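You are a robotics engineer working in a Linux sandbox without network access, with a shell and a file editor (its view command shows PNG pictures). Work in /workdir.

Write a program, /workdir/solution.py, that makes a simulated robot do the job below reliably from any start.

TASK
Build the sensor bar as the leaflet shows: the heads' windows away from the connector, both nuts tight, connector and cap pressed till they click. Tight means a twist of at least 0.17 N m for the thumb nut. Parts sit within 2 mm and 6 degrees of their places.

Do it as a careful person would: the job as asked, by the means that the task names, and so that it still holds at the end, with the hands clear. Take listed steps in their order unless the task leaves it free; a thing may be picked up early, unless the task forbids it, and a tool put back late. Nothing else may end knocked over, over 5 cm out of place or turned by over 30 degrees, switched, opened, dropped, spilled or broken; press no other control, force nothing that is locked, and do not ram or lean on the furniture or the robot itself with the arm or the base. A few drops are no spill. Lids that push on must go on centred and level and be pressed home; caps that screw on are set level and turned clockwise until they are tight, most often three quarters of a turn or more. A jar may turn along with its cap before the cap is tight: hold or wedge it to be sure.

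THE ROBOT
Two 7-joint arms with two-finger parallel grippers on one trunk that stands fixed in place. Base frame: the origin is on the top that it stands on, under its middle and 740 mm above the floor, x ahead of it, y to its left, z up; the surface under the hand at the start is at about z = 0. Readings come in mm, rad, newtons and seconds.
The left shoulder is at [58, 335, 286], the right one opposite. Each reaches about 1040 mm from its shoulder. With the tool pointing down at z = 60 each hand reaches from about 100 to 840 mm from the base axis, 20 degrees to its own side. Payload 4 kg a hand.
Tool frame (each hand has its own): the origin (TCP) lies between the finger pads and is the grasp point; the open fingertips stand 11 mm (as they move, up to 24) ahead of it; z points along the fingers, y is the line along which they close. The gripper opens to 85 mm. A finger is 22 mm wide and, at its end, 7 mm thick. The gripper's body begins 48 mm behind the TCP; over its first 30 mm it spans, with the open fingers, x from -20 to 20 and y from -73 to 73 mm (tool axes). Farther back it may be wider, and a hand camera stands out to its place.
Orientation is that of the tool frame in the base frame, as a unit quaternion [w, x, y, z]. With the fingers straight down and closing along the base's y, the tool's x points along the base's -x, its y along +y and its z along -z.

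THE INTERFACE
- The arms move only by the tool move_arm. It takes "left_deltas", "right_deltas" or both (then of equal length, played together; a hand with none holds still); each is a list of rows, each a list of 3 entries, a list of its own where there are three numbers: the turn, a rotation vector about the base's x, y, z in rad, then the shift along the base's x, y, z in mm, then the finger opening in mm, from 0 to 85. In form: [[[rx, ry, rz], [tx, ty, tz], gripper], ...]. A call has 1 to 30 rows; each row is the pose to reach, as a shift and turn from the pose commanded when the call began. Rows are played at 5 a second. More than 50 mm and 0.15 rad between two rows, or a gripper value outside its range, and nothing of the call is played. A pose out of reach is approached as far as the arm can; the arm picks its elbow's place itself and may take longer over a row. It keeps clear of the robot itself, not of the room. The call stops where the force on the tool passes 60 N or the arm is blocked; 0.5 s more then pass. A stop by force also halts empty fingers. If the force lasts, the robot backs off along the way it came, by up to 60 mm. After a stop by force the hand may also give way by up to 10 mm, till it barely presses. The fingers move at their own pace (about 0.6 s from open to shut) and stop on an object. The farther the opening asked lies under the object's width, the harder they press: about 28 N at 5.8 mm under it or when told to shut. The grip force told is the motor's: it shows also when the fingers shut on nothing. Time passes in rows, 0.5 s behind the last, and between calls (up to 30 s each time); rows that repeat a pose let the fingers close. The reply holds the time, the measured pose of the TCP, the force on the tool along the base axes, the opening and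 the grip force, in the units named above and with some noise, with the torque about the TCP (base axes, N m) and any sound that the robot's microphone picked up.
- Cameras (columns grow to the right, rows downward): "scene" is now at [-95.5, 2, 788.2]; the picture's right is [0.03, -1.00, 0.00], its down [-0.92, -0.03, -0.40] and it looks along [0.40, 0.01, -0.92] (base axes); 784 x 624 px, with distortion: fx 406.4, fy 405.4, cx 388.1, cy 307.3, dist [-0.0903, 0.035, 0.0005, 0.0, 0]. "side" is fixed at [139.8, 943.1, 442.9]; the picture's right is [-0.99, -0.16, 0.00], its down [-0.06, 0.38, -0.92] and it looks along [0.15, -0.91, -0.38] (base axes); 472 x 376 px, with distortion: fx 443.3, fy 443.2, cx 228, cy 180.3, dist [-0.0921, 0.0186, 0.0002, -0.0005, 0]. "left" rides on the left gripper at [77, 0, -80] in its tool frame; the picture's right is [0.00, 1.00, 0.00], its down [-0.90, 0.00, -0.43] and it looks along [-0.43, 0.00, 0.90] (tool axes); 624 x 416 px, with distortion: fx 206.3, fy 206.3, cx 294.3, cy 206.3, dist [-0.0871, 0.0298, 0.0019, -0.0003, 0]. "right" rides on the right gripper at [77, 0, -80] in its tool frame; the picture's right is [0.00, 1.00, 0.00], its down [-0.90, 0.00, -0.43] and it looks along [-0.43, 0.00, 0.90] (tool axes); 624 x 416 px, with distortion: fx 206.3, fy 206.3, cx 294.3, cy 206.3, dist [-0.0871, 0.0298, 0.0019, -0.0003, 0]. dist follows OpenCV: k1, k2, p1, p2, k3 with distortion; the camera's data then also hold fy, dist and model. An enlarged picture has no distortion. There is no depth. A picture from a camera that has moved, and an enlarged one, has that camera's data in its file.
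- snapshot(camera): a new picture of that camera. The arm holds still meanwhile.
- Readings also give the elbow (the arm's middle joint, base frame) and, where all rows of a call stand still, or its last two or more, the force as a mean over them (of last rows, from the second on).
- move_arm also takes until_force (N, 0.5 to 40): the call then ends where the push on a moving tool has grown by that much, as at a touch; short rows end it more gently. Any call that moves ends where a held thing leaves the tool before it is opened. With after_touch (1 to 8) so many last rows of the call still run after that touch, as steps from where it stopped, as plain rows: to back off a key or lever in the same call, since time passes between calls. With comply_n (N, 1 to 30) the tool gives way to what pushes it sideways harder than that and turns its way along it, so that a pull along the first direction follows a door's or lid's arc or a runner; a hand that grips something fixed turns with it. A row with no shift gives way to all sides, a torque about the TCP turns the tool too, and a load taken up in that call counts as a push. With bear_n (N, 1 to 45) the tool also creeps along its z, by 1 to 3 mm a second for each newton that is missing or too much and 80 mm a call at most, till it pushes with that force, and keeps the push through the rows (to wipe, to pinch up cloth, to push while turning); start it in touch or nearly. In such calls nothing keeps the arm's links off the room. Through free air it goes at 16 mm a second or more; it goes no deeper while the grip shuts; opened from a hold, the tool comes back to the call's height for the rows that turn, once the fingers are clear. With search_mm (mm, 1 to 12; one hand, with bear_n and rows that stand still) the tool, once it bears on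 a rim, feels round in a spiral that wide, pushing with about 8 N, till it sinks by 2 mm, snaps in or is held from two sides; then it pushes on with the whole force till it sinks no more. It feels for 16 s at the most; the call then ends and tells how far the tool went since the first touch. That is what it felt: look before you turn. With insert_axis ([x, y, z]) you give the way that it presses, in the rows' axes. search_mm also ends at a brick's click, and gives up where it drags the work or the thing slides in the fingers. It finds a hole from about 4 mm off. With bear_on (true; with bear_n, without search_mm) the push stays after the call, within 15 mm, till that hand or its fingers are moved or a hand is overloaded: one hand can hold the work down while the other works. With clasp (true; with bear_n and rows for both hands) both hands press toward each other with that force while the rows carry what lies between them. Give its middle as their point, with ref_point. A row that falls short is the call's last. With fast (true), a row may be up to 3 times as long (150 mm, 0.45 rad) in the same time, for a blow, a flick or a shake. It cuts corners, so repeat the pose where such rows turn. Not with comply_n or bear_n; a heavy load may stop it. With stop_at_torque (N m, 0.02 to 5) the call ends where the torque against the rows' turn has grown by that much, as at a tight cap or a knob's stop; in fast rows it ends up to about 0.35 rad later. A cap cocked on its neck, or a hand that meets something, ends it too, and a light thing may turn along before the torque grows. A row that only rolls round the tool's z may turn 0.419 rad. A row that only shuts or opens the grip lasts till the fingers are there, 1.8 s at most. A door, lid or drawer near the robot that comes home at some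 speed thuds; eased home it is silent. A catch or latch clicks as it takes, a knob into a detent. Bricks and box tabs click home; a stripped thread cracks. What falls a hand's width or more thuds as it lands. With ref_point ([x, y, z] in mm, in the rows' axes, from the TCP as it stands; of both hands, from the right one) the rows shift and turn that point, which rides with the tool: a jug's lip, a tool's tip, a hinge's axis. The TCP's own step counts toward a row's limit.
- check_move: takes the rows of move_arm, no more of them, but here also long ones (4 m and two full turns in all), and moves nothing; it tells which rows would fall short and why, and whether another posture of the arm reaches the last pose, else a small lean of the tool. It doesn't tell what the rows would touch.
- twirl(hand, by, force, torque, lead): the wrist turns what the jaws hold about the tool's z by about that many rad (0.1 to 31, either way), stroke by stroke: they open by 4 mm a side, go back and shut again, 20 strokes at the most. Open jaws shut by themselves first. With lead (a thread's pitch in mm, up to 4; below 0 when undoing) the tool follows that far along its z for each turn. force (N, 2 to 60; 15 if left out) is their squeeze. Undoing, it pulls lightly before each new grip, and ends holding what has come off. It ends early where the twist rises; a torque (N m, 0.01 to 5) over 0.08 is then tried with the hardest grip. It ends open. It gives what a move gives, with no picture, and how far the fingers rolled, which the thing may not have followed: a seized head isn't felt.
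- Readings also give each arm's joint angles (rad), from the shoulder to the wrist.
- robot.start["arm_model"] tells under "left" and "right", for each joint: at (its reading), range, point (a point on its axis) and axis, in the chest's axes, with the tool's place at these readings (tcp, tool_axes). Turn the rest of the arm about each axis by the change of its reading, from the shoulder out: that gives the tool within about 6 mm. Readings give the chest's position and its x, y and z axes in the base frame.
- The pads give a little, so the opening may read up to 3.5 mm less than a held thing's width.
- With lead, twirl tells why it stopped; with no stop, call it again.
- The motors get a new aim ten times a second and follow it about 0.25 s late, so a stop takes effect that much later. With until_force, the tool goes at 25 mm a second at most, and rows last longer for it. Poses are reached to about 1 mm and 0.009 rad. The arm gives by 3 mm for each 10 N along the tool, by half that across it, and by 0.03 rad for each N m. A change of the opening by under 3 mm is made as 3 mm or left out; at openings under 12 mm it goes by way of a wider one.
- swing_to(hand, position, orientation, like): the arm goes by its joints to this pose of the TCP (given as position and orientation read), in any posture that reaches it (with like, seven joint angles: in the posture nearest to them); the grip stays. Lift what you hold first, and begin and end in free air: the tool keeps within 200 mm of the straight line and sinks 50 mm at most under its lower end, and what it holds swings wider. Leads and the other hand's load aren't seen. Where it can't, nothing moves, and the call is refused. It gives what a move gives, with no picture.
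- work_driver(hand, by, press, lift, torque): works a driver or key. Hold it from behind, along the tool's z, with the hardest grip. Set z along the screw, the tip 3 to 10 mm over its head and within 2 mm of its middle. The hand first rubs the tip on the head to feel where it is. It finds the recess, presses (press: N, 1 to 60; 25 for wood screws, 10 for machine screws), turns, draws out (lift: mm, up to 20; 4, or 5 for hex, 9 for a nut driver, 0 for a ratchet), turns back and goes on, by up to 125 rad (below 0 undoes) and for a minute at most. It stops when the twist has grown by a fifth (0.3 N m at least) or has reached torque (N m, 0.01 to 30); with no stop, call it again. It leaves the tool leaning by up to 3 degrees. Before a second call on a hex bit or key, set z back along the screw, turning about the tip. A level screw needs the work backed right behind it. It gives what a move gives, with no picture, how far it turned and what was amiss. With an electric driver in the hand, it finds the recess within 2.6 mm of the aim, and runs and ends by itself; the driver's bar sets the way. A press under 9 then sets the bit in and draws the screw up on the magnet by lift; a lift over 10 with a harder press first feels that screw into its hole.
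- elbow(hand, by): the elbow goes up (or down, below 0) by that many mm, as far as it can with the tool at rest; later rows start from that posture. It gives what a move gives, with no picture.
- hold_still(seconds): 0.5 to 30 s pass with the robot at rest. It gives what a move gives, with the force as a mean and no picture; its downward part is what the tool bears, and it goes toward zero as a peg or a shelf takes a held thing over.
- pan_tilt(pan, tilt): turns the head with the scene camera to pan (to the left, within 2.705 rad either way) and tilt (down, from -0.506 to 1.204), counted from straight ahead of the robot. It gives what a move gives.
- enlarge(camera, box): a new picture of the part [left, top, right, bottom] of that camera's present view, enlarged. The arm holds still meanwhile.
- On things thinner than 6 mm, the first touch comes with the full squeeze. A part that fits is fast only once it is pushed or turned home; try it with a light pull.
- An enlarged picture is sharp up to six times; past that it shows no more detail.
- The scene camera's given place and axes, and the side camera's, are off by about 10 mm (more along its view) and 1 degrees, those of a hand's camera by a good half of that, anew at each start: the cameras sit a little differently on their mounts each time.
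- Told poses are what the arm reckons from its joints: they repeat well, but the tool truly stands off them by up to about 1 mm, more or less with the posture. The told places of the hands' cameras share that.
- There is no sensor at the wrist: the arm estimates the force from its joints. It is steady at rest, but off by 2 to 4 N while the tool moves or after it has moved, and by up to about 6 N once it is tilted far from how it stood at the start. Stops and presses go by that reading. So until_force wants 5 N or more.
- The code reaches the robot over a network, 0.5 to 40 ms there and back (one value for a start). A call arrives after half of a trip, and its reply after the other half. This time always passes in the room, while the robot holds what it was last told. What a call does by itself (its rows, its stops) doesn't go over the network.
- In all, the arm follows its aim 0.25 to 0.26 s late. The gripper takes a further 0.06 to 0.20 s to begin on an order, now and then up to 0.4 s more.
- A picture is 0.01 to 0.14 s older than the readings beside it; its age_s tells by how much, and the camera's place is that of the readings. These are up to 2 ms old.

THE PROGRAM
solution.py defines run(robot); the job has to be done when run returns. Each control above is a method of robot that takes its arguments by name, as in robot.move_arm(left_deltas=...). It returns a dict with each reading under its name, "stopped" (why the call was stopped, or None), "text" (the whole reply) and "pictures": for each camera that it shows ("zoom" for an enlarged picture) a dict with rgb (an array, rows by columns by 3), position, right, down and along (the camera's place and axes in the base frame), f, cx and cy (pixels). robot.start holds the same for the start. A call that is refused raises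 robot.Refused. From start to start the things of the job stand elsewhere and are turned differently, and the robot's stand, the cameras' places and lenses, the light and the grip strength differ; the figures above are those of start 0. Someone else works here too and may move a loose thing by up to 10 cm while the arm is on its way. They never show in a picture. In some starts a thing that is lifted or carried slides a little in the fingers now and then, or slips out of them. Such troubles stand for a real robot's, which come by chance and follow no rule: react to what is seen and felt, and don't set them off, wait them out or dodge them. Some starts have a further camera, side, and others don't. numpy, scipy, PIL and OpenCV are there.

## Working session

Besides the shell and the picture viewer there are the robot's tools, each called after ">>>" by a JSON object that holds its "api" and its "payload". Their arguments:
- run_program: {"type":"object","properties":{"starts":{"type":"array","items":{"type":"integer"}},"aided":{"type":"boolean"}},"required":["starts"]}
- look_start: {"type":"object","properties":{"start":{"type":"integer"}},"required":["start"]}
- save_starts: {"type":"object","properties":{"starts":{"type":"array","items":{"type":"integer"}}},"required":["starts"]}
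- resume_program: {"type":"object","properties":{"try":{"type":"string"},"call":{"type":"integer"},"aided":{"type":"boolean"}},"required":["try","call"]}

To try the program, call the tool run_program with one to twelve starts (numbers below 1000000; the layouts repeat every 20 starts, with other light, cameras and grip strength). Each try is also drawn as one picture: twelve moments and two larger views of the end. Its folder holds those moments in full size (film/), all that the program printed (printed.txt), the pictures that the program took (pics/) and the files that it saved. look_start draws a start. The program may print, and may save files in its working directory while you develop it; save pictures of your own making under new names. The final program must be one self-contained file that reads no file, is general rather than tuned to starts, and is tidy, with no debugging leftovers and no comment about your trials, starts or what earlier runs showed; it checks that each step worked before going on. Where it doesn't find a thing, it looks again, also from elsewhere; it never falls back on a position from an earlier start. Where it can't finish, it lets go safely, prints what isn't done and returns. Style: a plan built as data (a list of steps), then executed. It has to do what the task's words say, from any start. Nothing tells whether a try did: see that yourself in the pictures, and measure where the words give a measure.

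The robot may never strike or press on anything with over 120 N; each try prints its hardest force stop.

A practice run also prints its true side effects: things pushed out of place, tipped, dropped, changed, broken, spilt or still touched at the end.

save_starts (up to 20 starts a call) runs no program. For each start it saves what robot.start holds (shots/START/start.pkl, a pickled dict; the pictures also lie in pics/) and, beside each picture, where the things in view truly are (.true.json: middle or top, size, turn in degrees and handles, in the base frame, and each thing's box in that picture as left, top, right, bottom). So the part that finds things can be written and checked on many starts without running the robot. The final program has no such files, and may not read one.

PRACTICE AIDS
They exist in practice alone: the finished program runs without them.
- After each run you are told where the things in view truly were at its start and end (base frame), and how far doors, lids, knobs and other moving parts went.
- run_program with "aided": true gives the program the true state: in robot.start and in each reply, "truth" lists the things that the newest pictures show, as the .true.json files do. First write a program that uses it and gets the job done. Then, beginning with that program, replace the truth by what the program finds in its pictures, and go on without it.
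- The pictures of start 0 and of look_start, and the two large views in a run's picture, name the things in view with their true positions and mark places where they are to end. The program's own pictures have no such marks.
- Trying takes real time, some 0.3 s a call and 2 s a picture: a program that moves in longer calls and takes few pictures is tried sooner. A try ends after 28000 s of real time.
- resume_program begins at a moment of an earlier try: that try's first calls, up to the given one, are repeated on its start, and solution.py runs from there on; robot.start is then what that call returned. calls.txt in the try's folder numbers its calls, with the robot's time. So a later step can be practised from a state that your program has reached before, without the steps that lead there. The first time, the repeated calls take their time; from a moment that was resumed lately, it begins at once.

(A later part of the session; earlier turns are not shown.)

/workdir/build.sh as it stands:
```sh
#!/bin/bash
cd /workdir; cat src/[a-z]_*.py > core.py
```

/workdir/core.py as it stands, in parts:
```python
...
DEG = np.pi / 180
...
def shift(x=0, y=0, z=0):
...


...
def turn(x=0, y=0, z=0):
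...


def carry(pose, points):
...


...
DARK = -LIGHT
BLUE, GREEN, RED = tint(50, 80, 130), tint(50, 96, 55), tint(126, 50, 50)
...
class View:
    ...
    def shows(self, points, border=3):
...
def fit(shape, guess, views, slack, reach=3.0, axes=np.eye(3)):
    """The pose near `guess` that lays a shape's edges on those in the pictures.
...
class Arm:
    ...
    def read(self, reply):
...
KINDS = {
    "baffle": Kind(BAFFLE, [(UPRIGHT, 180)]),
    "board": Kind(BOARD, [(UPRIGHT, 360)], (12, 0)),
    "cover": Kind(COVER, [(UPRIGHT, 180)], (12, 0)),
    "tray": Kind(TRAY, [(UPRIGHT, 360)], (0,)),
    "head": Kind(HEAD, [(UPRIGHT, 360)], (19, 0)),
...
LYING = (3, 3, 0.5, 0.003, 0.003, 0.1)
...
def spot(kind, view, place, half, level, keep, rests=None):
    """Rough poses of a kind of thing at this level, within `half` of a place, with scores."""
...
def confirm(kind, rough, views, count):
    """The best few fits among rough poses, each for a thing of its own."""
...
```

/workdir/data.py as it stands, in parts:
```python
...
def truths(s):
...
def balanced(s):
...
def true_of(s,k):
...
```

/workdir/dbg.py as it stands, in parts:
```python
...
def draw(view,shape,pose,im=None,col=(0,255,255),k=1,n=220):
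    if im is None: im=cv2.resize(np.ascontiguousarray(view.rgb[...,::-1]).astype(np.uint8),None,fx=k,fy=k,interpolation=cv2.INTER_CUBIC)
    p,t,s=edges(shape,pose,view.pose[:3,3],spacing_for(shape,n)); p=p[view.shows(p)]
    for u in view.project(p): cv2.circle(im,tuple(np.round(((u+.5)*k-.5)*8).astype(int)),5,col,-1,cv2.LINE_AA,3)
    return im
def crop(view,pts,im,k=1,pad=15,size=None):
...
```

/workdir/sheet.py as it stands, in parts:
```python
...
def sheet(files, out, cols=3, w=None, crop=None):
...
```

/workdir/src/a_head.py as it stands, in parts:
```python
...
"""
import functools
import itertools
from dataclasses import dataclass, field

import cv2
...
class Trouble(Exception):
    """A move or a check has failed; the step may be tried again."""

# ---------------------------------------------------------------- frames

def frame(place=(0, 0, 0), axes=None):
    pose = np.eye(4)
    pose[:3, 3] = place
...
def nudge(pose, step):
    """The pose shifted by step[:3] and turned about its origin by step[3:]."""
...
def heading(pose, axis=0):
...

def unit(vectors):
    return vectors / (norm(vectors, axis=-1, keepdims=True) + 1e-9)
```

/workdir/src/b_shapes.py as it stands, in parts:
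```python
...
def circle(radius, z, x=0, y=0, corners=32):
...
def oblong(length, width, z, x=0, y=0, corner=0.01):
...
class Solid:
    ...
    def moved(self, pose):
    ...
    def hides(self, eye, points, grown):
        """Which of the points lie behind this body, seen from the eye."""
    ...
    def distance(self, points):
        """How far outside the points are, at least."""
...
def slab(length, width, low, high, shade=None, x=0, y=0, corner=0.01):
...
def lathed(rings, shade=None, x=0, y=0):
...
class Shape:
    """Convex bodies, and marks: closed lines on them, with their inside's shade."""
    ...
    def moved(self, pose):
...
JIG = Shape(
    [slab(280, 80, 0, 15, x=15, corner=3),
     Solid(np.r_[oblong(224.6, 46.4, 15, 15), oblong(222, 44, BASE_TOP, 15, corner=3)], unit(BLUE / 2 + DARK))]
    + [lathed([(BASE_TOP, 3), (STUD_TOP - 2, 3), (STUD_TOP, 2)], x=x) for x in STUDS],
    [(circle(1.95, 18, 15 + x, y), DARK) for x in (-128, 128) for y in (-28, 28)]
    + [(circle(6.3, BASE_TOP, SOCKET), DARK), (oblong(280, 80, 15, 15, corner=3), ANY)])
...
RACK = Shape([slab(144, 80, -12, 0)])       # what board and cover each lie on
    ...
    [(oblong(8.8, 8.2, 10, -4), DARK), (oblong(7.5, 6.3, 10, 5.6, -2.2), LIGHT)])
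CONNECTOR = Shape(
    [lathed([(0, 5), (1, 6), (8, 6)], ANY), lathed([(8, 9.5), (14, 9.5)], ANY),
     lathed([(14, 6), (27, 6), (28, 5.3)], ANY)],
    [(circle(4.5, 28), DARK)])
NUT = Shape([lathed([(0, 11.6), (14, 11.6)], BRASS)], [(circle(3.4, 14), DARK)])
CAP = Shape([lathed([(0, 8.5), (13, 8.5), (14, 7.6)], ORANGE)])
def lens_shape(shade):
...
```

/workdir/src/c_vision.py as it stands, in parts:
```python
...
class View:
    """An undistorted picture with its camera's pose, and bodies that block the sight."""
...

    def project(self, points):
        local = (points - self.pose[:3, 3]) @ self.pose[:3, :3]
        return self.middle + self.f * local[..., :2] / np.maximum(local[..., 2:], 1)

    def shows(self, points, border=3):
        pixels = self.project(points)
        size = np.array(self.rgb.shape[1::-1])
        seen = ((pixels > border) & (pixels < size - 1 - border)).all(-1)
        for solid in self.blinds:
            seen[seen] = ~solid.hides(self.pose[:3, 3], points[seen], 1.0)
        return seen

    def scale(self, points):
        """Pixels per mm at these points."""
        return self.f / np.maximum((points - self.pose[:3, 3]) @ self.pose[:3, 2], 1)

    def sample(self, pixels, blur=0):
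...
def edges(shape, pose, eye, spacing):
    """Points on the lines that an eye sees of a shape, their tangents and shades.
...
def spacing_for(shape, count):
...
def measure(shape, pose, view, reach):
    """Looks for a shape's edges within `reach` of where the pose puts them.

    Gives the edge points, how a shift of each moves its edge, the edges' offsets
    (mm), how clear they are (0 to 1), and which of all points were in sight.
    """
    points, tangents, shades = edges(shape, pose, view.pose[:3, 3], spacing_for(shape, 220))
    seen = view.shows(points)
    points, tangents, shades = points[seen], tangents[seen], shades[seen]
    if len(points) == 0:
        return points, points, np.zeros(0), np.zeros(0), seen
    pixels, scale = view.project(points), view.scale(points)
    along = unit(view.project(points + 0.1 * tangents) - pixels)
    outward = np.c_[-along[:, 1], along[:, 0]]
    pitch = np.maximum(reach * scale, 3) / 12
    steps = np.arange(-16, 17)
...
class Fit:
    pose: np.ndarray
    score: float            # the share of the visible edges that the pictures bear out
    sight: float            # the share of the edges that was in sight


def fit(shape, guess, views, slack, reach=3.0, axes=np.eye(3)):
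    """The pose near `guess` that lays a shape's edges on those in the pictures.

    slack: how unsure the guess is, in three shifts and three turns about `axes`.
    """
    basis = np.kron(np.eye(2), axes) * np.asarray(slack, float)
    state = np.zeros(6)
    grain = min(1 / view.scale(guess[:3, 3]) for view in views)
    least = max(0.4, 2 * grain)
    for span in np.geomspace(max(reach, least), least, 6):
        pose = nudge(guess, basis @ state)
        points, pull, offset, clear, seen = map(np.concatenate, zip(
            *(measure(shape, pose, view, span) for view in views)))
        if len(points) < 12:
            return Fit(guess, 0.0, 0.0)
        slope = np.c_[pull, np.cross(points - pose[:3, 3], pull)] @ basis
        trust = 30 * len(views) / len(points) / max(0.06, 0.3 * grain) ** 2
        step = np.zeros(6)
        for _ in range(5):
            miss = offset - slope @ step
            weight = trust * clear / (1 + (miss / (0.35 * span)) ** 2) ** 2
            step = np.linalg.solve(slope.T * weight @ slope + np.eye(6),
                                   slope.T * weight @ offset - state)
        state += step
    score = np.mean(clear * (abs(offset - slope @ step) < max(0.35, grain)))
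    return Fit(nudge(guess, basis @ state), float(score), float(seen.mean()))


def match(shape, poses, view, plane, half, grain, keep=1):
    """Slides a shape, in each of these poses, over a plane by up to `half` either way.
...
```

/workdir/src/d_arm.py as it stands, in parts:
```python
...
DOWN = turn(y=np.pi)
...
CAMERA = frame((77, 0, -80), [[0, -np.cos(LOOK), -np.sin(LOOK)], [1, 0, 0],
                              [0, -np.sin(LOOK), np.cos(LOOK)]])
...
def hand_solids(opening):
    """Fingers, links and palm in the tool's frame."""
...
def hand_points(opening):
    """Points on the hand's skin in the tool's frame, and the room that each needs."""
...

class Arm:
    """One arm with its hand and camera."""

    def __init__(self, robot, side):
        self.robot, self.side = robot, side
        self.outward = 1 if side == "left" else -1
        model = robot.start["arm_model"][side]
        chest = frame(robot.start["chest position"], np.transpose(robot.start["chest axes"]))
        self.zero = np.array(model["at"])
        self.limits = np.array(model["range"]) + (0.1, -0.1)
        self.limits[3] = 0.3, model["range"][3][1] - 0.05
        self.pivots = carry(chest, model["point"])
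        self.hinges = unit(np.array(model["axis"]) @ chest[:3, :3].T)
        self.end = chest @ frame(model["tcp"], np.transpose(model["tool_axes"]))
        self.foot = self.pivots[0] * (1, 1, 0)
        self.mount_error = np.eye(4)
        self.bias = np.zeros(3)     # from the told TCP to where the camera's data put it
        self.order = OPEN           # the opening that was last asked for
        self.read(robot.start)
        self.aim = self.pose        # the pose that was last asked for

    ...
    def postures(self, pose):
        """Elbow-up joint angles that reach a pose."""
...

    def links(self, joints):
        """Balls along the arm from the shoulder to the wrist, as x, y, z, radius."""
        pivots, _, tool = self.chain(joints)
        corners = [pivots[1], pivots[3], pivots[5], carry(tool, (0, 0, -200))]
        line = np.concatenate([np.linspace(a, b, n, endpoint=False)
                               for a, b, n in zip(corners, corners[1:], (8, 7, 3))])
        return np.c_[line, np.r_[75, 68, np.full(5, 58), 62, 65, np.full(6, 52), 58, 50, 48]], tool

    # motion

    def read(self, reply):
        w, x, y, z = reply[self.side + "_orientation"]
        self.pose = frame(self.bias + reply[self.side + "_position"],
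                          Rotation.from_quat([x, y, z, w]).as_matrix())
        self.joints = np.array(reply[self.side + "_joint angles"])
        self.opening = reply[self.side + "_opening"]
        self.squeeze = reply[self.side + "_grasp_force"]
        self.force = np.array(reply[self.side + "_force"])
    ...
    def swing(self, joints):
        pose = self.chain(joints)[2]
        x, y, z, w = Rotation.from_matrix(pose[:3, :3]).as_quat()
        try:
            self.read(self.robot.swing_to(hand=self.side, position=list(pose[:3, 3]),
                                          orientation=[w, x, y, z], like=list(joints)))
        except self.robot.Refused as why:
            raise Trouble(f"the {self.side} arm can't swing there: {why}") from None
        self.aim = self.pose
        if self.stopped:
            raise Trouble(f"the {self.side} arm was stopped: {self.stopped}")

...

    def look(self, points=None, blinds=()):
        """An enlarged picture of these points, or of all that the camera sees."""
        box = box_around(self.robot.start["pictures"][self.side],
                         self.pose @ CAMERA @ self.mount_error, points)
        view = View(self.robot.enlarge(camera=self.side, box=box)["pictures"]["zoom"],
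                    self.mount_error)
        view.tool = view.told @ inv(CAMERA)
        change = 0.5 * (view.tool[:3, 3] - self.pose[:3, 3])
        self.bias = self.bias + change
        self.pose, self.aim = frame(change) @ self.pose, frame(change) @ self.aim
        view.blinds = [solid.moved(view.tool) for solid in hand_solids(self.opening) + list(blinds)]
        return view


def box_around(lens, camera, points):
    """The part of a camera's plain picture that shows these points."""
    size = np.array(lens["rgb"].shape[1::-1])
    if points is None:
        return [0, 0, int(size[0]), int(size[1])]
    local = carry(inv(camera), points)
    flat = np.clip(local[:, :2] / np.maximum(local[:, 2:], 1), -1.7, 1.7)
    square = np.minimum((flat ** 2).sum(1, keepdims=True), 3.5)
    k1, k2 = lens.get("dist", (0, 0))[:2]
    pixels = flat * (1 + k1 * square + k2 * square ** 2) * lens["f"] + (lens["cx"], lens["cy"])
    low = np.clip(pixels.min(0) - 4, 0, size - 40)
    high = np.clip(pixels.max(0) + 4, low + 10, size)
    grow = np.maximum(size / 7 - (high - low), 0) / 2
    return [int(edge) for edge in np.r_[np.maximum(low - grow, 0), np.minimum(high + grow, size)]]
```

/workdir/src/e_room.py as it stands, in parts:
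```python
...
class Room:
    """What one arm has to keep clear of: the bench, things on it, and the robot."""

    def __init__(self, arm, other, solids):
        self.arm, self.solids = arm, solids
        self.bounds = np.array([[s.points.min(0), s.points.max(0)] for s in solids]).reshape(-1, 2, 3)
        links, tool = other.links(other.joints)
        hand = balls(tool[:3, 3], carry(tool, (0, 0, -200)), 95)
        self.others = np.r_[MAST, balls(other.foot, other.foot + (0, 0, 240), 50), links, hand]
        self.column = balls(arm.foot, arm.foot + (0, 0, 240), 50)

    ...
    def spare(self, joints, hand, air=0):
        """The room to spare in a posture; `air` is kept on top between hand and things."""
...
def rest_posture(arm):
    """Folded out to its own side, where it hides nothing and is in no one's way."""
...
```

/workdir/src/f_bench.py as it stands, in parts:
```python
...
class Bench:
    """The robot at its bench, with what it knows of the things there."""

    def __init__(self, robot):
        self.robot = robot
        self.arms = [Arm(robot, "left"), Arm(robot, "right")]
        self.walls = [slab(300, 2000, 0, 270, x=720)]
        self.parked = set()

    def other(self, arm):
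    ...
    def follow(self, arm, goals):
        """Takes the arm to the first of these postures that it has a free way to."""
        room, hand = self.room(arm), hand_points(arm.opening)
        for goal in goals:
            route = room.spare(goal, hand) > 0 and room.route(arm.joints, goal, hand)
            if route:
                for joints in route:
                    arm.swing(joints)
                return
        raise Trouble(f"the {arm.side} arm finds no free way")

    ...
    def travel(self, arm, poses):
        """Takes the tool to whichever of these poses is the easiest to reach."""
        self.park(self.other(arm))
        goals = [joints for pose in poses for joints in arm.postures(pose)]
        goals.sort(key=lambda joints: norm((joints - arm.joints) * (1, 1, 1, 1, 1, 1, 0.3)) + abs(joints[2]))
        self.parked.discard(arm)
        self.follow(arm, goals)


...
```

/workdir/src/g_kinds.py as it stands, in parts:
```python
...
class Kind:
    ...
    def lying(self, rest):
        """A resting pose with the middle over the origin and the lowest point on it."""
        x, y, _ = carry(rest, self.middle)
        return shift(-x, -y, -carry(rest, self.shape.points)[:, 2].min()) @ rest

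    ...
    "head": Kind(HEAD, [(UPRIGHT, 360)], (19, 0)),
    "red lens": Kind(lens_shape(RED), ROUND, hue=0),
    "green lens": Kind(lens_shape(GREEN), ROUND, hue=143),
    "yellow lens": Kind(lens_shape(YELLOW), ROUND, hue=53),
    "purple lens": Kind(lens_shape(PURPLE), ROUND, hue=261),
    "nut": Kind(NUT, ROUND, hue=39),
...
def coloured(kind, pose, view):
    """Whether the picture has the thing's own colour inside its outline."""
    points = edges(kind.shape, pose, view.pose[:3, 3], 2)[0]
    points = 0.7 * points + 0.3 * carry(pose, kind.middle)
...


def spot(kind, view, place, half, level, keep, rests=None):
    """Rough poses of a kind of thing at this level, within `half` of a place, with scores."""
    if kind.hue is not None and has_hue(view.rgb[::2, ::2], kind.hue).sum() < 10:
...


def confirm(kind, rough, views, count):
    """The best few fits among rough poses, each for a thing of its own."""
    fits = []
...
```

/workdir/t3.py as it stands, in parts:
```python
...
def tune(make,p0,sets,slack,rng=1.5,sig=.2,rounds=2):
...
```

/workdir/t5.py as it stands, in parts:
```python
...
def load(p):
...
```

View /workdir/v/a.png

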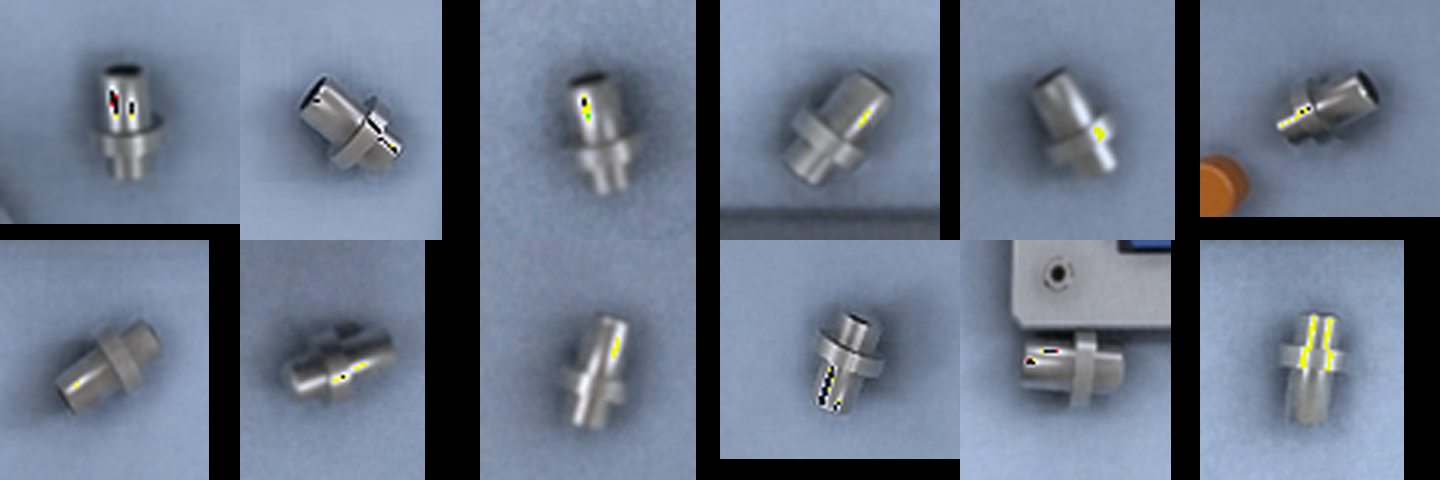

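View /workdir/v/b.png

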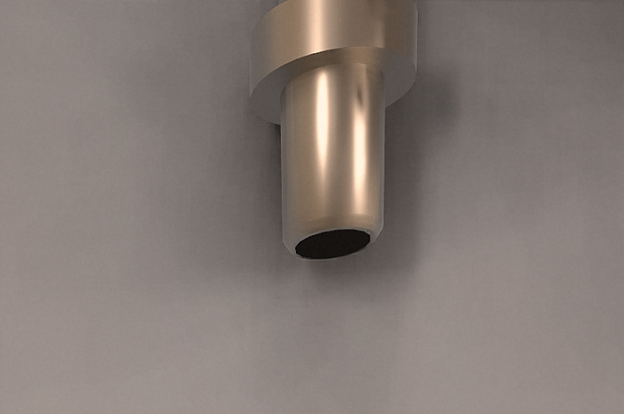

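```bash
cd /workdir; export OMP_NUM_THREADS=1 OPENBLAS_NUM_THREADS=1; sed -i 's/^def bgr(v).*/def bgr(v): return np.ascontiguousarray(np.clip(v.rgb[...,::-1],0,255)).astype(np.uint8)/' data.py
sed -i 's/np.ascontiguousarray(view.rgb\[...,::-1\]).astype/np.ascontiguousarray(np.clip(view.rgb[...,::-1],0,255)).astype/' dbg.py
cat > t13.py <<'E'
from data import *
from t3 import tune
ims=[];S=[]
def conn(rs,ls,lf,rb,rf): return Shape([lathed([(0,rs-1),(1,rs),(ls,rs)],-BLUE),lathed([(ls,rf),(ls+lf,rf)],-BLUE),lathed([(ls+lf,rb),(27,rb),(28,rb-.7)],-BLUE)],[(circle(4.5,28),DARK)])
sh=conn(5.5,8,5,6,9.5)
for s in range(12):
    d=balanced(s); t=[t for t in truths(s) if t['name']=='round connector'][0]; c=np.array(t['centre'],float)
    vs=[v for v in d['sweep'] if v.shows(c[None])[0]]
    v=min(vs,key=lambda v:norm(np.array(v.cell)-c[:2]))
    fs=[fit(sh,shift(c[0],c[1],9.5)@turn(z=(t['yaw']+a)*DEG)@turn(y=np.pi/2)@shift(z=-14),[v],LYING) for a in (0,90,180,270)]
    f=max(fs,key=lambda f:f.score); print(s,np.round([f.score for f in fs],2),carry(f.pose,(0,0,14))-c)
    S.append((f.pose,[v]))
    ims.append(crop(v,c+24*np.array([[1,1,0],[-1,-1,0]]),draw(v,sh,f.pose,k=4,n=90),k=4,pad=0,size=240))
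sheet(ims,'v/a.png',6)
tune(conn,dict(rs=5.5,ls=8,lf=5,rb=6,rf=9.5),S,LYING,sig=.3)
E
python3 t13.py
```

```text
0 [0.56 0.14 0.27 0.15] [-1.06  0.39 -0.61]
1 [0.49 0.15 0.2  0.15] [-0.15  1.01 -0.67]
2 [0.55 0.14 0.4  0.11] [-1.66 -1.59 -0.51]
3 [0.5  0.19 0.36 0.11] [-0.64 -0.7  -0.45]
4 [0.46 0.12 0.3  0.18] [-1.02  1.33 -0.56]
5 [0.48 0.08 0.32 0.11] [-0.9   0.05 -0.56]
6 [0.44 0.13 0.29 0.15] [ 0.1  -0.76 -0.65]
7 [0.28 0.09 0.27 0.06] [ 0.5   0.13 -0.54]
8 [0.37 0.11 0.34 0.15] [ 1.14  1.17 -0.58]
9 [0.31 0.15 0.36 0.16] [-2.7   0.92 -0.56]
10 [0.3  0.16 0.25 0.18] [-1.71  0.81 -0.5 ]
11 [0.3  0.09 0.26 0.15] [ 0.62  0.86 -0.53]
{'rs': 5.2, 'ls': 8.3, 'lf': 5.3, 'rb': 4.8, 'rf': 8.6} 0.2685436199237767
{'rs': 5.2, 'ls': 8.3, 'lf': 5.8, 'rb': 5.0, 'rf': 8.5} 0.27482697925537725
```

View /workdir/v/a.png

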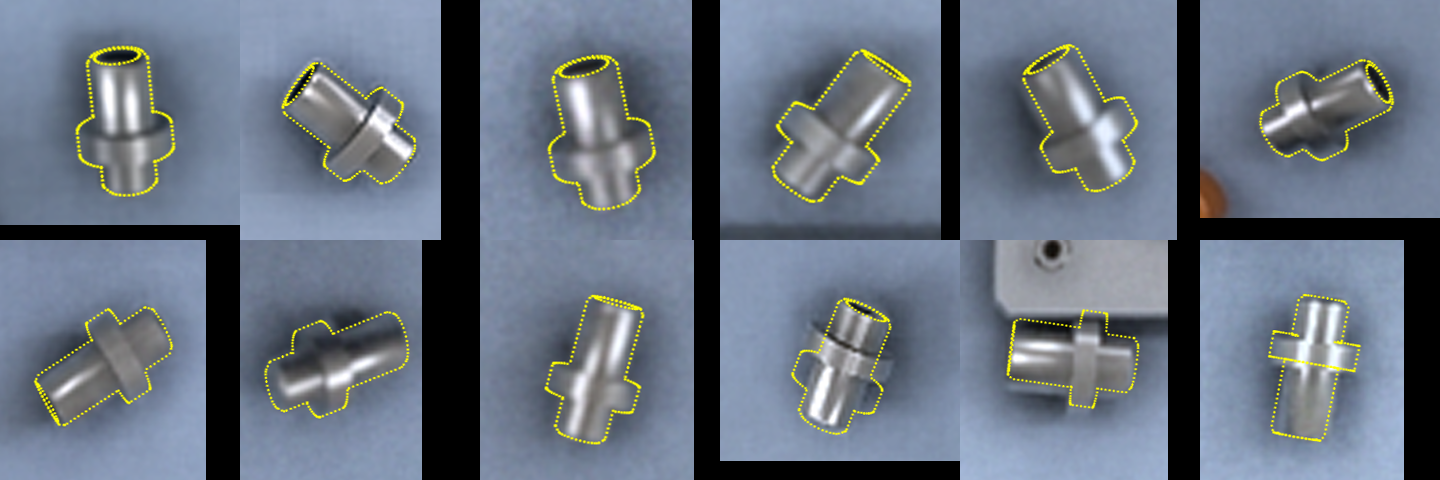

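```bash
cd /workdir; export OMP_NUM_THREADS=1 OPENBLAS_NUM_THREADS=1; python3 - <<'E'
import re
s=open('src/b_shapes.py').read()
a=s.index('CONNECTOR = Shape('); b=s.index('NUT = Shape')
s=s[:a]+'''CONNECTOR = Shape(
    [lathed([(0, 4.6), (1, 5.6), (8.3, 5.6)], -BLUE), lathed([(8.3, 9.5), (13.3, 9.5)], -BLUE),
     lathed([(13.3, 5.9), (27, 5.9), (28, 5.2)], -BLUE)],
    [(circle(4.5, 28), DARK)])
'''+s[b:]
open('src/b_shapes.py','w').write(s)
E
./build.sh
cat > t14.py <<'E'
from data import *
cv2.setNumThreads(1)
O={}
for f in ('/tmp/o1.pkl','/tmp/o2.pkl'):
    for k,v in pickle.load(open(f,'rb')).items(): O.setdefault(k,[]).extend(v)
for s in map(int,sys.argv[1:]):
    d=balanced(s); V=d['sweep']
    def mask(shape,pose):
        for v in V: v.blinds+=shape.moved(pose).solids
    mask(JIG,d['cal']['left'][1])
    for k,kind in KINDS.items():
        if k=='connector': continue
        for r in O[k]:
            if r[0]==s and r[3]<5:
                mask(kind.shape,r[5])
                if k in('board','cover'): mask(RACK,r[5]@shift(kind.middle[0]))
    kind=KINDS['connector']; T=true_of(s,'connector')[0]
    rough=[r for v in V for r in spot(kind,v,v.cell,(190,280),0,2,[kind.rests[1]])]
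    print(s,[(round(sc,2),int(norm((carry(p,kind.middle)-T)[:2]))) for sc,p in sorted(rough,key=lambda r:-r[0])[:4]],[(round(f.score,2),int(norm((carry(f.pose,kind.middle)-T)[:2]))) for f in confirm(kind,rough,V,1)[:3]],flush=True)
E
python3 t14.py 0 1 2 3 4 5 6 7 8 9 > /tmp/a & python3 t14.py 10 11 12 13 14 15 16 17 18 19 > /tmp/b; wait; cat /tmp/a /tmp/b
```

```text
0 [(0.75, 0), (0.52, 431), (0.52, 435), (0.52, 346)] [(0.64, 1), (0.26, 348), (0.24, 459)]
1 [(0.72, 0), (0.65, 2), (0.49, 347), (0.47, 672)] [(0.51, 0), (0.27, 676), (0.23, 240)]
2 [(0.71, 1), (0.7, 2), (0.54, 474), (0.53, 147)] [(0.4, 0), (0.28, 477), (0.22, 145)]
3 [(0.74, 1), (0.7, 0), (0.58, 106), (0.54, 487)] [(0.53, 0), (0.29, 106), (0.26, 367)]
4 [(0.71, 1), (0.67, 2), (0.51, 439), (0.5, 146)] [(0.49, 1), (0.26, 146), (0.24, 99)]
5 [(0.75, 2), (0.65, 2), (0.57, 321), (0.55, 41)] [(0.54, 1), (0.29, 38), (0.28, 322)]
6 [(0.78, 1), (0.67, 1), (0.57, 135), (0.54, 140)] [(0.51, 0), (0.28, 138), (0.26, 234)]
7 [(0.64, 0), (0.62, 2), (0.54, 113), (0.53, 66)] [(0.43, 0), (0.28, 110), (0.25, 366)]
8 [(0.75, 2), (0.68, 1), (0.5, 320), (0.49, 93)] [(0.45, 1), (0.29, 325), (0.24, 319)]
9 [(0.79, 2), (0.73, 1), (0.55, 370), (0.5, 222)] [(0.53, 0), (0.32, 372), (0.27, 218)]
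10 [(0.59, 359), (0.56, 226), (0.54, 359), (0.52, 144)] [(0.36, 0), (0.3, 225), (0.26, 145)]
11 [(0.76, 1), (0.69, 2), (0.57, 395), (0.53, 222)] [(0.49, 0), (0.29, 601), (0.27, 392)]
12 [(0.69, 0), (0.58, 3), (0.54, 434), (0.52, 431)] [(0.42, 1), (0.26, 431), (0.26, 430)]
13 [(0.69, 2), (0.62, 568), (0.62, 577), (0.61, 580)] [(0.45, 0), (0.34, 579), (0.26, 143)]
14 [(0.64, 1), (0.61, 1), (0.54, 325), (0.52, 286)] [(0.49, 0), (0.25, 257), (0.25, 323)]
15 [(0.73, 2), (0.57, 343), (0.51, 351), (0.49, 345)] [(0.51, 1), (0.25, 344), (0.25, 357)]
16 [(0.73, 1), (0.71, 1), (0.54, 343), (0.53, 168)] [(0.5, 1), (0.32, 345), (0.27, 163)]
17 [(0.61, 1), (0.53, 295), (0.5, 173), (0.5, 355)] [(0.39, 2), (0.3, 345), (0.26, 297)]
18 [(0.69, 0), (0.64, 2), (0.57, 464), (0.55, 478)] [(0.45, 1), (0.35, 464), (0.28, 477)]
19 [(0.66, 1), (0.59, 3), (0.58, 385), (0.53, 291)] [(0.37, 1), (0.29, 384), (0.28, 294)]
```

```bash
cd /workdir; cp -r src src_old1; cd src; mv d_arm.py e_arm.py.t; mv e_room.py f_room.py; mv e_arm.py.t e_arm.py; rm f_bench.py g_kinds.py
cat > d_kinds.py <<'E'


# ---------------------------------------------------------------- things

UPRIGHT, UPSIDE_DOWN = np.eye(4), turn(x=np.pi)
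ON_SIDE, ON_END = turn(x=np.pi / 2), turn(y=np.pi / 2)
ROUND = [(UPRIGHT, 0), (ON_SIDE, 360), (UPSIDE_DOWN, 0)]
BOXY = [(rest, 360) for rest in (UPRIGHT, UPSIDE_DOWN, ON_SIDE, inv(ON_SIDE), ON_END, inv(ON_END))]
LEVELS = (0, 12, 15, 19, 21, 29, 45, 53)    # bench, rack, jig and tray, and the bar's layers
LYING = (3, 3, 0.5, 0.003, 0.003, 0.1)      # how unsure the pose of a thing on a level is


@dataclass
class Kind:
    """What a thing looks like, how it may lie, and how it is taken."""
    shape: Shape
    rests: list             # ways to lie, each with the turn in degrees that repeats it
    level: float = 0        # the height that it is laid out at
    hold: tuple = None      # the fingertips' height on it, and its width there
    tipping: tuple = None   # the same for standing it up
    offsets: tuple = (0, 4, -4, 7, -7)      # how far off its middle the fingers may sit
    hue: float = None

    def __post_init__(self):
        self.size = np.ptp(self.shape.points, axis=0).max()
        self.middle = (self.shape.points.min(0) + self.shape.points.max(0)) / 2
        self.repeat = self.rests[0][1]
        self.long = self.size > 100

    def lying(self, rest):
        """A resting pose with the middle over the origin and the lowest point on it."""
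        x, y, _ = carry(rest, self.middle)
        return shift(-x, -y, -carry(rest, self.shape.points)[:, 2].min()) @ rest

    def poses(self, rest, grain):
        step = min(15, 4 * grain / self.size / DEG)
        return [turn(z=yaw * DEG) @ self.lying(rest[0]) for yaw in np.arange(0, max(rest[1], 1), step)]


def lens_kind(shade, hue):
    return Kind(lens_shape(shade), ROUND, hold=(9.5, 13), tipping=(3, 16), hue=hue)


KINDS = {
    "baffle": Kind(BAFFLE, [(UPRIGHT, 180)], hold=(8, 40), offsets=(0, 12, -12, 24, -24)),
    "board": Kind(BOARD, [(UPRIGHT, 360)], 12, hold=(3.4, 26), offsets=(0, 12, -12)),
    "cover": Kind(COVER, [(UPRIGHT, 180)], 12, hold=(1.5, 40), offsets=(0, 12, -12)),
    "tray": Kind(TRAY, [(UPRIGHT, 360)]),
    "head": Kind(HEAD, BOXY, 19, hold=(4.2, 12.6), tipping=(5, 12.6)),
    "red lens": lens_kind(RED, 0),
    "green lens": lens_kind(GREEN, 143),
    "yellow lens": lens_kind(YELLOW, 53),
    "purple lens": lens_kind(PURPLE, 261),
    "nut": Kind(NUT, ROUND, hold=(3.5, 24), tipping=(7, 24), offsets=(0,), hue=39),
    "cap": Kind(CAP, ROUND, hold=(3, 17), tipping=(6, 17), hue=25),
    "connector": Kind(CONNECTOR, ROUND, hold=(15, 12), tipping=(22.5, 12)),
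}


@dataclass(eq=False)
class Thing:
    """A loose thing, where it was last seen, and the tool poses that have failed on it."""
    name: str
    pose: np.ndarray
    failed: list = field(default_factory=list)

    @property
    def kind(self):
        return KINDS[self.name]

    @property
    def shape(self):
        return self.kind.shape.moved(self.pose)

    @property
    def middle(self):
        return carry(self.pose, self.kind.middle)

    @property
    def level(self):
        return self.shape.points[:, 2].min()

    @property
    def upright(self):
        return self.pose[2, 2] > 0.7

    def settle(self, pose):
        """Takes a measured pose, put down on the level that it is at."""
        self.pose = pose
        drop = min(self.level - np.array(LEVELS), key=abs)
        if abs(drop) < 2:
            self.pose = shift(z=-drop) @ pose


def has_hue(colours, hue):
    hsv = cv2.cvtColor(colours / 255, cv2.COLOR_RGB2HSV)
    return (hsv[..., 1] > 0.3) & (abs((hsv[..., 0] - hue + 180) % 360 - 180) < 8)


def coloured(kind, pose, view):
    """Whether the picture has the thing's own colour inside its outline."""
    points = edges(kind.shape, pose, view.pose[:3, 3], 2)[0]
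    points = 0.7 * points + 0.3 * carry(pose, kind.middle)
    points = points[view.shows(points)]
    return len(points) > 0 and has_hue(view.sample(view.project(points)[None]), kind.hue).mean() > 0.5


def spot(kind, view, place, half, level, rests, keep):
    """Rough poses of a kind of thing at this level, within `half` of a place, with scores."""
    if kind.hue is not None and has_hue(view.rgb[::2, ::2], kind.hue).sum() < 10:
        return []
    grain = 3.0 if kind.long else 1.5
    floor = shift(place[0], place[1], level)
    plane = floor @ shift(z=kind.middle[2])
    found = []
    for rest in rests:
        poses = [floor @ pose for pose in kind.poses(rest, grain)]
        found += match(kind.shape, poses, view, plane, half, grain, keep)
    return [(score, pose) for score, pose in found
            if score > 0.3 and (kind.hue is None or coloured(kind, pose, view))]


def confirm(kind, rough, views, count=1):
    """The best few fits among rough poses, each for a thing of its own."""
    fits = []
    for score, pose in sorted(rough, key=lambda item: -item[0])[:4 * count + 4]:
        seeing = [view for view in views if view.shows(carry(pose, kind.shape.points)).mean() > 0.3]
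        if seeing:
            found = fit(kind.shape, pose, seeing, LYING, 5 if kind.long else 2.5)
            found.score = (score + 2 * found.score * min(1, found.sight * len(seeing))) / 3
            found.score += 0.03 * (pose[2, 2] > 0.7)
            fits.append(found)
    best = []
    for found in sorted(fits, key=lambda found: -found.score):
        middle = carry(found.pose, kind.middle)
        if found.score > 0.35 and all(norm(middle - carry(other.pose, kind.middle)) > 12 for other in best):
            best.append(found)
    return best[:count]
E
python3 - <<'E'
s=open('e_arm.py').read()
s=s.replace('''        self.mount_error = np.eye(4)
''','''        self.mount_error = np.eye(4)
        self.gains = 1              # the camera's colour balance
        self.load = None            # the thing in the fingers, with its pose in the tool's frame
''')
s=s.replace('''                    self.mount_error)
        view.tool''','''                    self.mount_error, self.gains)
        view.tool''')
s=s.replace('''    def look(self, points=None, blinds=()):
        """An enlarged picture of these points, or of all that the camera sees."""''','''    def look(self, points):
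        """An enlarged picture of these points."""''')
s=s.replace('''        view.blinds = [solid.moved(view.tool) for solid in hand_solids(self.opening) + list(blinds)]''','''        view.blinds = [solid.moved(view.tool) for solid in hand_solids(self.opening)]''')
s=s.replace('''    if points is None:
        return [0, 0, int(size[0]), int(size[1])]
''','')
s=s.replace('''    # motion
''','''    def outline(self):
        """Points on the hand and its load in the tool's frame, and the room that each needs."""
        points, room = hand_points(self.opening)
        if self.load:
            load = skin(self.load.shape)
            points, room = np.r_[points, load], np.r_[room, np.full(len(load), 2.0)]
        return points, room

    # motion
''')
s=s.replace('''class Arm:
''','''def skin(shape):
    """Points on the box around a shape."""
    low, high = shape.points.min(0), shape.points.max(0)
    return np.array(list(itertools.product(*(
        np.linspace(a, b, int((b - a) / 25) + 2) for a, b in zip(low, high)))))


def above(point, yaw, lean=0):
    """The tool at a point, pointing down, its camera toward yaw + 180 degrees and raised by lean."""
    return frame(point) @ turn(z=yaw) @ DOWN @ turn(y=lean)


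class Arm:
''')
open('e_arm.py','w').write(s)
s=open('c_vision.py').read()
s=s.replace('''    def project(self, points):''','''    def behind(self, solids):
        """This view with more bodies in the way."""
        view = copy.copy(self)
        view.blinds = self.blinds + list(solids)
        return view

    def project(self, points):''')
s=s.replace('''        for solid in self.blinds:
            seen[seen] = ~solid.hides(self.pose[:3, 3], points[seen], 1.0)
''','''        for solid in self.blinds:
            if seen.any() and self.overlaps(solid, pixels[seen]):
                seen[seen] = ~solid.hides(self.pose[:3, 3], points[seen], 1.0)
''')
s=s.replace('''    def scale(self, points):''','''    def overlaps(self, solid, pixels):
        outline = self.project(solid.points)
        return ((outline.min(0) < pixels.max(0) + 10) & (outline.max(0) > pixels.min(0) - 10)).all()

    def scale(self, points):''')
s=s.replace('''    points, tangents, shades = edges(shape, pose, view.pose[:3, 3], spacing_for(shape, 220))
    seen''','''    spacing = min(spacing_for(shape, 220), 8 / view.scale(pose[:3, 3]))
    points, tangents, shades = edges(shape, pose, view.pose[:3, 3], max(spacing, spacing_for(shape, 700)))
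    seen''')
open('c_vision.py','w').write(s)
s=open('a_head.py').read()
s=s.replace('import functools\n','import copy\nimport functools\n')
open('a_head.py','w').write(s)
E
cat > g_bench.py <<'E'


# ---------------------------------------------------------------- the bench and what is on it

def hand_eye(views, sightings, guess):
    """A camera's mount error, the pose of the jig that it saw, and how well they agree (mm).

    sightings: for each view, the jig's pose as it was seen there.
    """
    marks = oblong(256, 56, 17, 15)[::2]

    def unpack(state):
        return nudge(np.eye(4), state[:6]), nudge(guess, np.r_[state[6:8], 0, 0, 0, state[8]])

    def misses(state):
        mount, pose = unpack(state)
        found = []
        for view, seen in zip(views, sightings):
            a, b = (carry(inv(camera) @ thing, marks) for camera, thing in
                    ((view.told @ mount, pose), (view.pose, seen)))
            found.append(a[:, :2] - b[:, :2] * a[:, 2:] / b[:, 2:])
        return np.r_[np.ravel(found), state[:6] * (0.02, 0.02, 0.02, 10, 10, 10)]

    best = least_squares(misses, np.zeros(9), loss="soft_l1", f_scale=0.4)
    return *unpack(best.x), np.sqrt(np.mean(best.fun[:-6] ** 2))


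def jig_turned(jig, yaw, z=0):
    return jig @ shift(15, 0, z) @ turn(z=yaw * DEG) @ shift(-15)


def solve_mount(views, jig):
    """A camera's mount error and the jig's pose, from several views of the jig."""
    poses = [jig_turned(jig, yaw, z) for yaw in (-3, -1.5, 0, 1.5, 3) for z in range(-30, 31, 5)]
    rough = [match(JIG, poses, view, jig @ shift(15, 0, 15), (44, 44), 2)[0][1] for view in views]
    for reach in (5, 2):
        fits = [fit(JIG, pose, [view], (5, 5, 5, 0.03, 0.03, 0.03), reach) for pose, view in zip(rough, views)]
        good = [(view, found.pose) for view, found in zip(views, fits) if found.score > 0.55]
        if len(good) < 4:
            raise Trouble("the jig isn't seen well enough")
        mount, jig, miss = hand_eye(*zip(*good), jig)
        for view in views:
            view.pose = view.told @ mount
        jig = max((jig, jig_turned(jig, 180)), key=lambda pose: fit(JIG, pose, views, LYING, 1).score)
        rough = [jig] * len(views)
    if miss > 1:
        raise Trouble("the views of the jig disagree")
    return mount, jig


def area(place, half, low=0, high=1):
    return slab(2 * half[0], 2 * half[1], low, high, x=place[0], y=place[1]).points


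def around(shape, margin):
    """The corners of a box with this margin around a shape."""
    low, high = shape.points.min(0), shape.points.max(0)
    return area((low + high) / 2, (high - low) / 2 + margin, low[2], high[2] + margin / 2)


# Views of the jig for a hand's camera: the place along the bar, height, yaw and lean.
CALIBRATION = [(15, 150, 0, 0), (-25, 170, 90, 0), (95, 130, 0, 0), (15, 170, 0, 25),
               (-65, 130, 0, 0), (55, 170, -90, 0)]


class Bench:
    """The robot at its bench, with what it knows of the things there."""

    def __init__(self, robot):
        self.robot = robot
        self.arms = [Arm(robot, "left"), Arm(robot, "right")]
        self.parked = set()
        self.leaflet = [slab(300, 2000, 0, 270, x=720)]     # anywhere at the back, till it is seen
        self.racks = []
        self.bar = None             # the bar's pose
        self.built = JIG            # the jig with all that is in place, in the bar's frame
        self.things = []

    def solids(self, but=None):
        built = [] if self.bar is None else self.built.moved(self.bar).solids
        return self.leaflet + self.racks + built + [
            solid for thing in self.things if thing is not but for solid in thing.shape.solids]

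    # getting about

    def other(self, arm):
        return self.arms[1 - self.arms.index(arm)]

    def room(self, arm, but=None):
        """The room that an arm has while the other one is parked."""
        other = self.other(arm)
        return Room(arm, other, rest_posture(other), self.solids(but))

    def follow(self, arm, goals):
        """Takes the arm to the first of these postures that it has a free way to."""
        other, hand = self.other(arm), arm.outline()
        room = Room(arm, other, other.joints, self.solids())
        for index, goal in enumerate(goals):
            route = room.spare(goal, hand) > 0 and room.route(arm.joints, goal, hand)
            if route:
                for joints in route:
                    arm.swing(joints)
                return index
        raise Trouble(f"the {arm.side} arm finds no free way")

    def park(self, arm):
        if arm not in self.parked:
            self.follow(arm, [rest_posture(arm)])
            self.parked.add(arm)

    def enter(self, arm, goals):
        """Parks the other arm, then goes to one of these postures; tells to which."""
        self.park(self.other(arm))
        self.parked.discard(arm)
        return self.follow(arm, goals)

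    def travel(self, arm, poses):
        """Takes the tool to whichever of these poses is the easiest to reach."""
        goals = [joints for pose in poses for joints in itertools.islice(arm.postures(pose), 2)]
        self.enter(arm, sorted(goals, key=arm.effort))

    def nearest_arms(self, place):
        return sorted(self.arms, key=lambda arm: abs(norm(place[:2] - arm.foot[:2]) - 440)
                      + 120 * (arm in self.parked))

    def face(self, place, distance, side=0):
        """Brings a hand's camera to look at a place aslant, from a side where nothing hides it."""
        solids = [solid for solid in self.solids() if solid.distance(place[None])[0] > 12]
        for leans, arm in itertools.product(((0,), (-20, 20)), self.nearest_arms(place)):
            poses = []
            for yaw, lean in itertools.product(np.arange(0, 360, 45) + 20 * side, leans):
                eye = place + carry(turn(z=yaw * DEG), (-0.5 * distance, 0, 0.87 * distance))
                if not any(solid.hides(eye, place[None], 8)[0] for solid in solids):
                    poses.append(above(eye, yaw * DEG, lean * DEG) @ frame(-CAMERA[:3, 3]))
            with contextlib.suppress(NoWay):
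                self.travel(arm, poses)
                return arm
        raise Trouble("no camera gets there")

    # the first look round

    def find_jig(self):
        """Finds the jig and the leaflet, roughly, with the head's camera."""
        for arm in self.arms:
            self.park(arm)
        for pan in (0, 0.3, -0.3, 0.6, -0.6):
            self.robot.pan_tilt(pan=pan, tilt=1.16)
            lens = self.robot.snapshot(camera="scene")["pictures"]["scene"]
            box = box_around(lens, View(lens, np.eye(4)).told, area((425, 425 * pan), (275, 550), 0, 270))
            view = View(self.robot.enlarge(camera="scene", box=box)["pictures"]["zoom"], np.eye(4))
            poses = [jig_turned(shift(315), yaw) for yaw in range(-180, 180, 5)]
            jig = max((fit(JIG, pose, [view], (9, 9, 9, 0.02, 0.02, 0.05), 8) for _, pose in
                       match(JIG, poses, view, shift(330, 0, 15), (200, 550), 4, keep=3)), key=SCORE)
            leaflet = max((fit(LEAFLET, shift(x, jig.pose[1, 3] + y) @ turn(z=-90 * DEG), [view],
                               (60, 60, 5, 0.01, 0.01, 0.2), 60)
                           for x in (470, 540) for y in range(-300, 301, 50)), key=SCORE)
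            if jig.score > 0.6 and leaflet.score > 0.55:
                self.bar, self.sheet = flattened(jig.pose), flattened(leaflet.pose)
                self.leaflet = LEAFLET.moved(shift(-10) @ self.sheet).solids
                return
        raise Trouble("the jig and the leaflet aren't found")

    def calibrate(self, arm, rise):
        """Measures how a hand's camera sits, and its colour cast, on the jig."""
        views, arm.gains, arm.mount_error = [], 1, np.eye(4)
        for along, height, yaw, lean in CALIBRATION:
            with contextlib.suppress(NoWay):
                self.travel(arm, [above(carry(self.bar, (along, 0, height + rise)),
                                        heading(self.bar) + (yaw + 90) * DEG, lean * DEG)])
                views.append(arm.look(carry(self.bar, area((15, 0), (165, 65), 0, 20))))
        arm.mount_error, self.bar = solve_mount(views, self.bar)
        arm.gains = MAT / np.median([np.median(view.rgb.reshape(-1, 3), 0) for view in views], 0)

    def sweep(self, arm, aside=0):
        """Views from above of this arm's half of the bench, each with the place it looks at."""
        views = []
        for x, y in ((200, 150), (460, 150), (460, 450), (200, 450)):
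            place = np.array([x + aside, self.bar[1, 3] + (y + aside) * arm.outward])
            with contextlib.suppress(NoWay):
                self.travel(arm, [above((*place, 350), (yaw + aside) * DEG) for yaw in (0, 180)])
                views.append((arm.look(area(place, (170, 200))), place))
        return views

    def survey(self):
        """Finds the jig, gets to know the hands' cameras, and finds all that is laid out."""
        self.find_jig()
        views = []
        for arm in self.arms:
            persist(functools.partial(self.calibrate, arm), (0, 25, 50))
            views += self.sweep(arm)
        found = fit(LEAFLET, self.sheet, [view for view, _ in views], (20, 20, 1, 0.005, 0.005, 0.1), 40)
        if found.score > 0.6:
            self.leaflet = LEAFLET.moved(found.pose).solids
        for name, kind in KINDS.items():
            count = max(1, sum(step.name == name for step in PLAN))
            rests = kind.rests if kind.rests is ROUND else kind.rests[:1]
            for thing in self.search(name, views, (190, 280), [kind.level], rests, count):
                if kind.long and kind.level:
                    self.racks += RACK.moved(thing.pose @ shift(kind.middle[0])).solids

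    # keeping track

    def search(self, name, views, half, levels, rests, count=1):
        """Looks in pictures for things that aren't known yet, and notes them."""
        kind, solids = KINDS[name], self.solids()
        views = [(view.behind(solids), place) for view, place in views]
        rough = [item for (view, place), level in itertools.product(views, levels)
                 for item in spot(kind, view, place, half, level, rests, count + 1)]
        things = []
        for found in confirm(kind, rough, [view for view, _ in views], count):
            things.append(Thing(name, found.pose))
            things[-1].settle(found.pose)
        self.things = things + self.things
        return things

    def levels_near(self, place, half):
        """The heights of the tops that something may lie on near a place."""
        tops = [solid.points[:, 2].max() for solid in self.solids()
                if solid.distance(np.array([[*place[:2], solid.points[:, 2].max()]]))[0] < half
                and np.ptp(solid.points[:, :2], axis=0).max() > 60]
        return [level for level in LEVELS if level == 0 or any(abs(level - top) < 1 for top in tops)]

    def update(self, thing, view):
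        """Finds a thing again in a view, where it was or nearby; tells whether it is there."""
        kind, solids = thing.kind, self.solids(thing)
        view = view.behind(solids)
        place, level = thing.middle, thing.level
        self.things.remove(thing)
        wider = [level] + [other for other in self.levels_near(place, 120) if abs(other - level) > 2]
        self.things.insert(0, thing)
        for half, levels in (((9, 9), [level]), ((130, 130), wider)):
            rough = [item for level in levels for item in spot(kind, view, place, half, level, kind.rests, 2)]
            for found in confirm(kind, rough, [view]):
                thing.settle(found.pose)
                return True
        return False

    def examine(self, thing, side):
        """Looks at a thing and its neighbours; tells whether it is there."""
        arm = self.face(thing.middle, 280 if thing.kind.long else 210, side)
        wide = arm.look(around(thing.shape, 130))
        for other in sorted(self.things, key=lambda other: -other.kind.size):
            points = other.shape.points
            near = min(solid.distance(points).min() for solid in thing.shape.solids) < 110
            if other is not thing and near and wide.shows(points).mean() > 0.7:
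                self.update(other, wide)
        return self.update(thing, wide) and self.update(thing, arm.look(around(thing.shape, 14)))

    def seek(self, name, place, side):
        """Looks for a thing that has gone: round a place, then all over the bench."""
        kind = KINDS[name]
        if place is not None:
            for other_side in (side, side + 1):
                arm = self.face(np.r_[place[:2], 20], 300, other_side)
                views = [(arm.look(area(place, (170, 170))), place)]
                if self.search(name, views, (170, 170), self.levels_near(place, 170), kind.rests):
                    return
        views = [view for arm in self.arms for view in self.sweep(arm, (-30, 30, 0)[side % 3])]
        for levels in (sorted({0, kind.level}), self.levels_near(self.bar[:, 3], 1000)):
            if self.search(name, views, (190, 280), levels, kind.rests):
                return

    def locate(self, name):
        """A thing of this kind, freshly seen from close by."""
        place = None
        for side in range(4):
            if all(thing.name != name for thing in self.things):
                self.seek(name, place, side)
            for thing in [thing for thing in self.things if thing.name == name][:1]:
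                place = thing.middle
                if self.examine(thing, side):
                    return thing
                self.things.remove(thing)
        raise Trouble(f"no {name} is found")
E
python3 - <<'E'
s=open('a_head.py').read()
s=s.replace('import copy\n','import contextlib\nimport copy\n').replace('import itertools\n','import itertools\nimport operator\n')
s=s.replace('''

# ---------------------------------------------------------------- frames
''','''

class NoWay(Trouble):
    """An arm can't get there; nothing has moved."""


def persist(action, choices):
    """Tries an action with each of these choices till it works."""
    for choice in choices[:-1]:
        with contextlib.suppress(Trouble):
            return action(choice)
    return action(choices[-1])


# ---------------------------------------------------------------- frames
''')
s=s.replace('''def unit(vectors):''','''def flattened(pose):
    """The pose with its place and heading, level on the bench."""
    return shift(*pose[:2, 3]) @ turn(z=heading(pose))


def unit(vectors):''')
open('a_head.py','w').write(s)
s=open('c_vision.py').read()
s=s.replace('''def fit(shape, guess,''','''SCORE = operator.attrgetter("score")


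def fit(shape, guess,''')
open('c_vision.py','w').write(s)
s=open('f_room.py').read()
s=s.replace("def __init__(self, arm, other, solids):","def __init__(self, arm, other, others_joints, solids):").replace("other.links(other.joints)","other.links(others_joints)")
open('f_room.py','w').write(s)
s=open('g_bench.py').read()
s=s.replace('raise Trouble(f"the {arm.side} arm finds no free way")','raise NoWay(f"the {arm.side} arm finds no free way")')
open('g_bench.py','w').write(s)
s=open('e_arm.py').read()
s=s.replace('''raise Trouble(f"the {self.side} arm can't swing''','''raise NoWay(f"the {self.side} arm can't swing''')
s=s.replace('''    def links(self, joints):''','''    def effort(self, joints):
        """How far a posture is from the present one, and from a plain one."""
        return norm((joints - self.joints) * (1, 1, 1, 1, 1, 1, 0.3)) + abs(joints[2])

    def links(self, joints):''')
open('e_arm.py','w').write(s)
E
```

```text
(no output)
```

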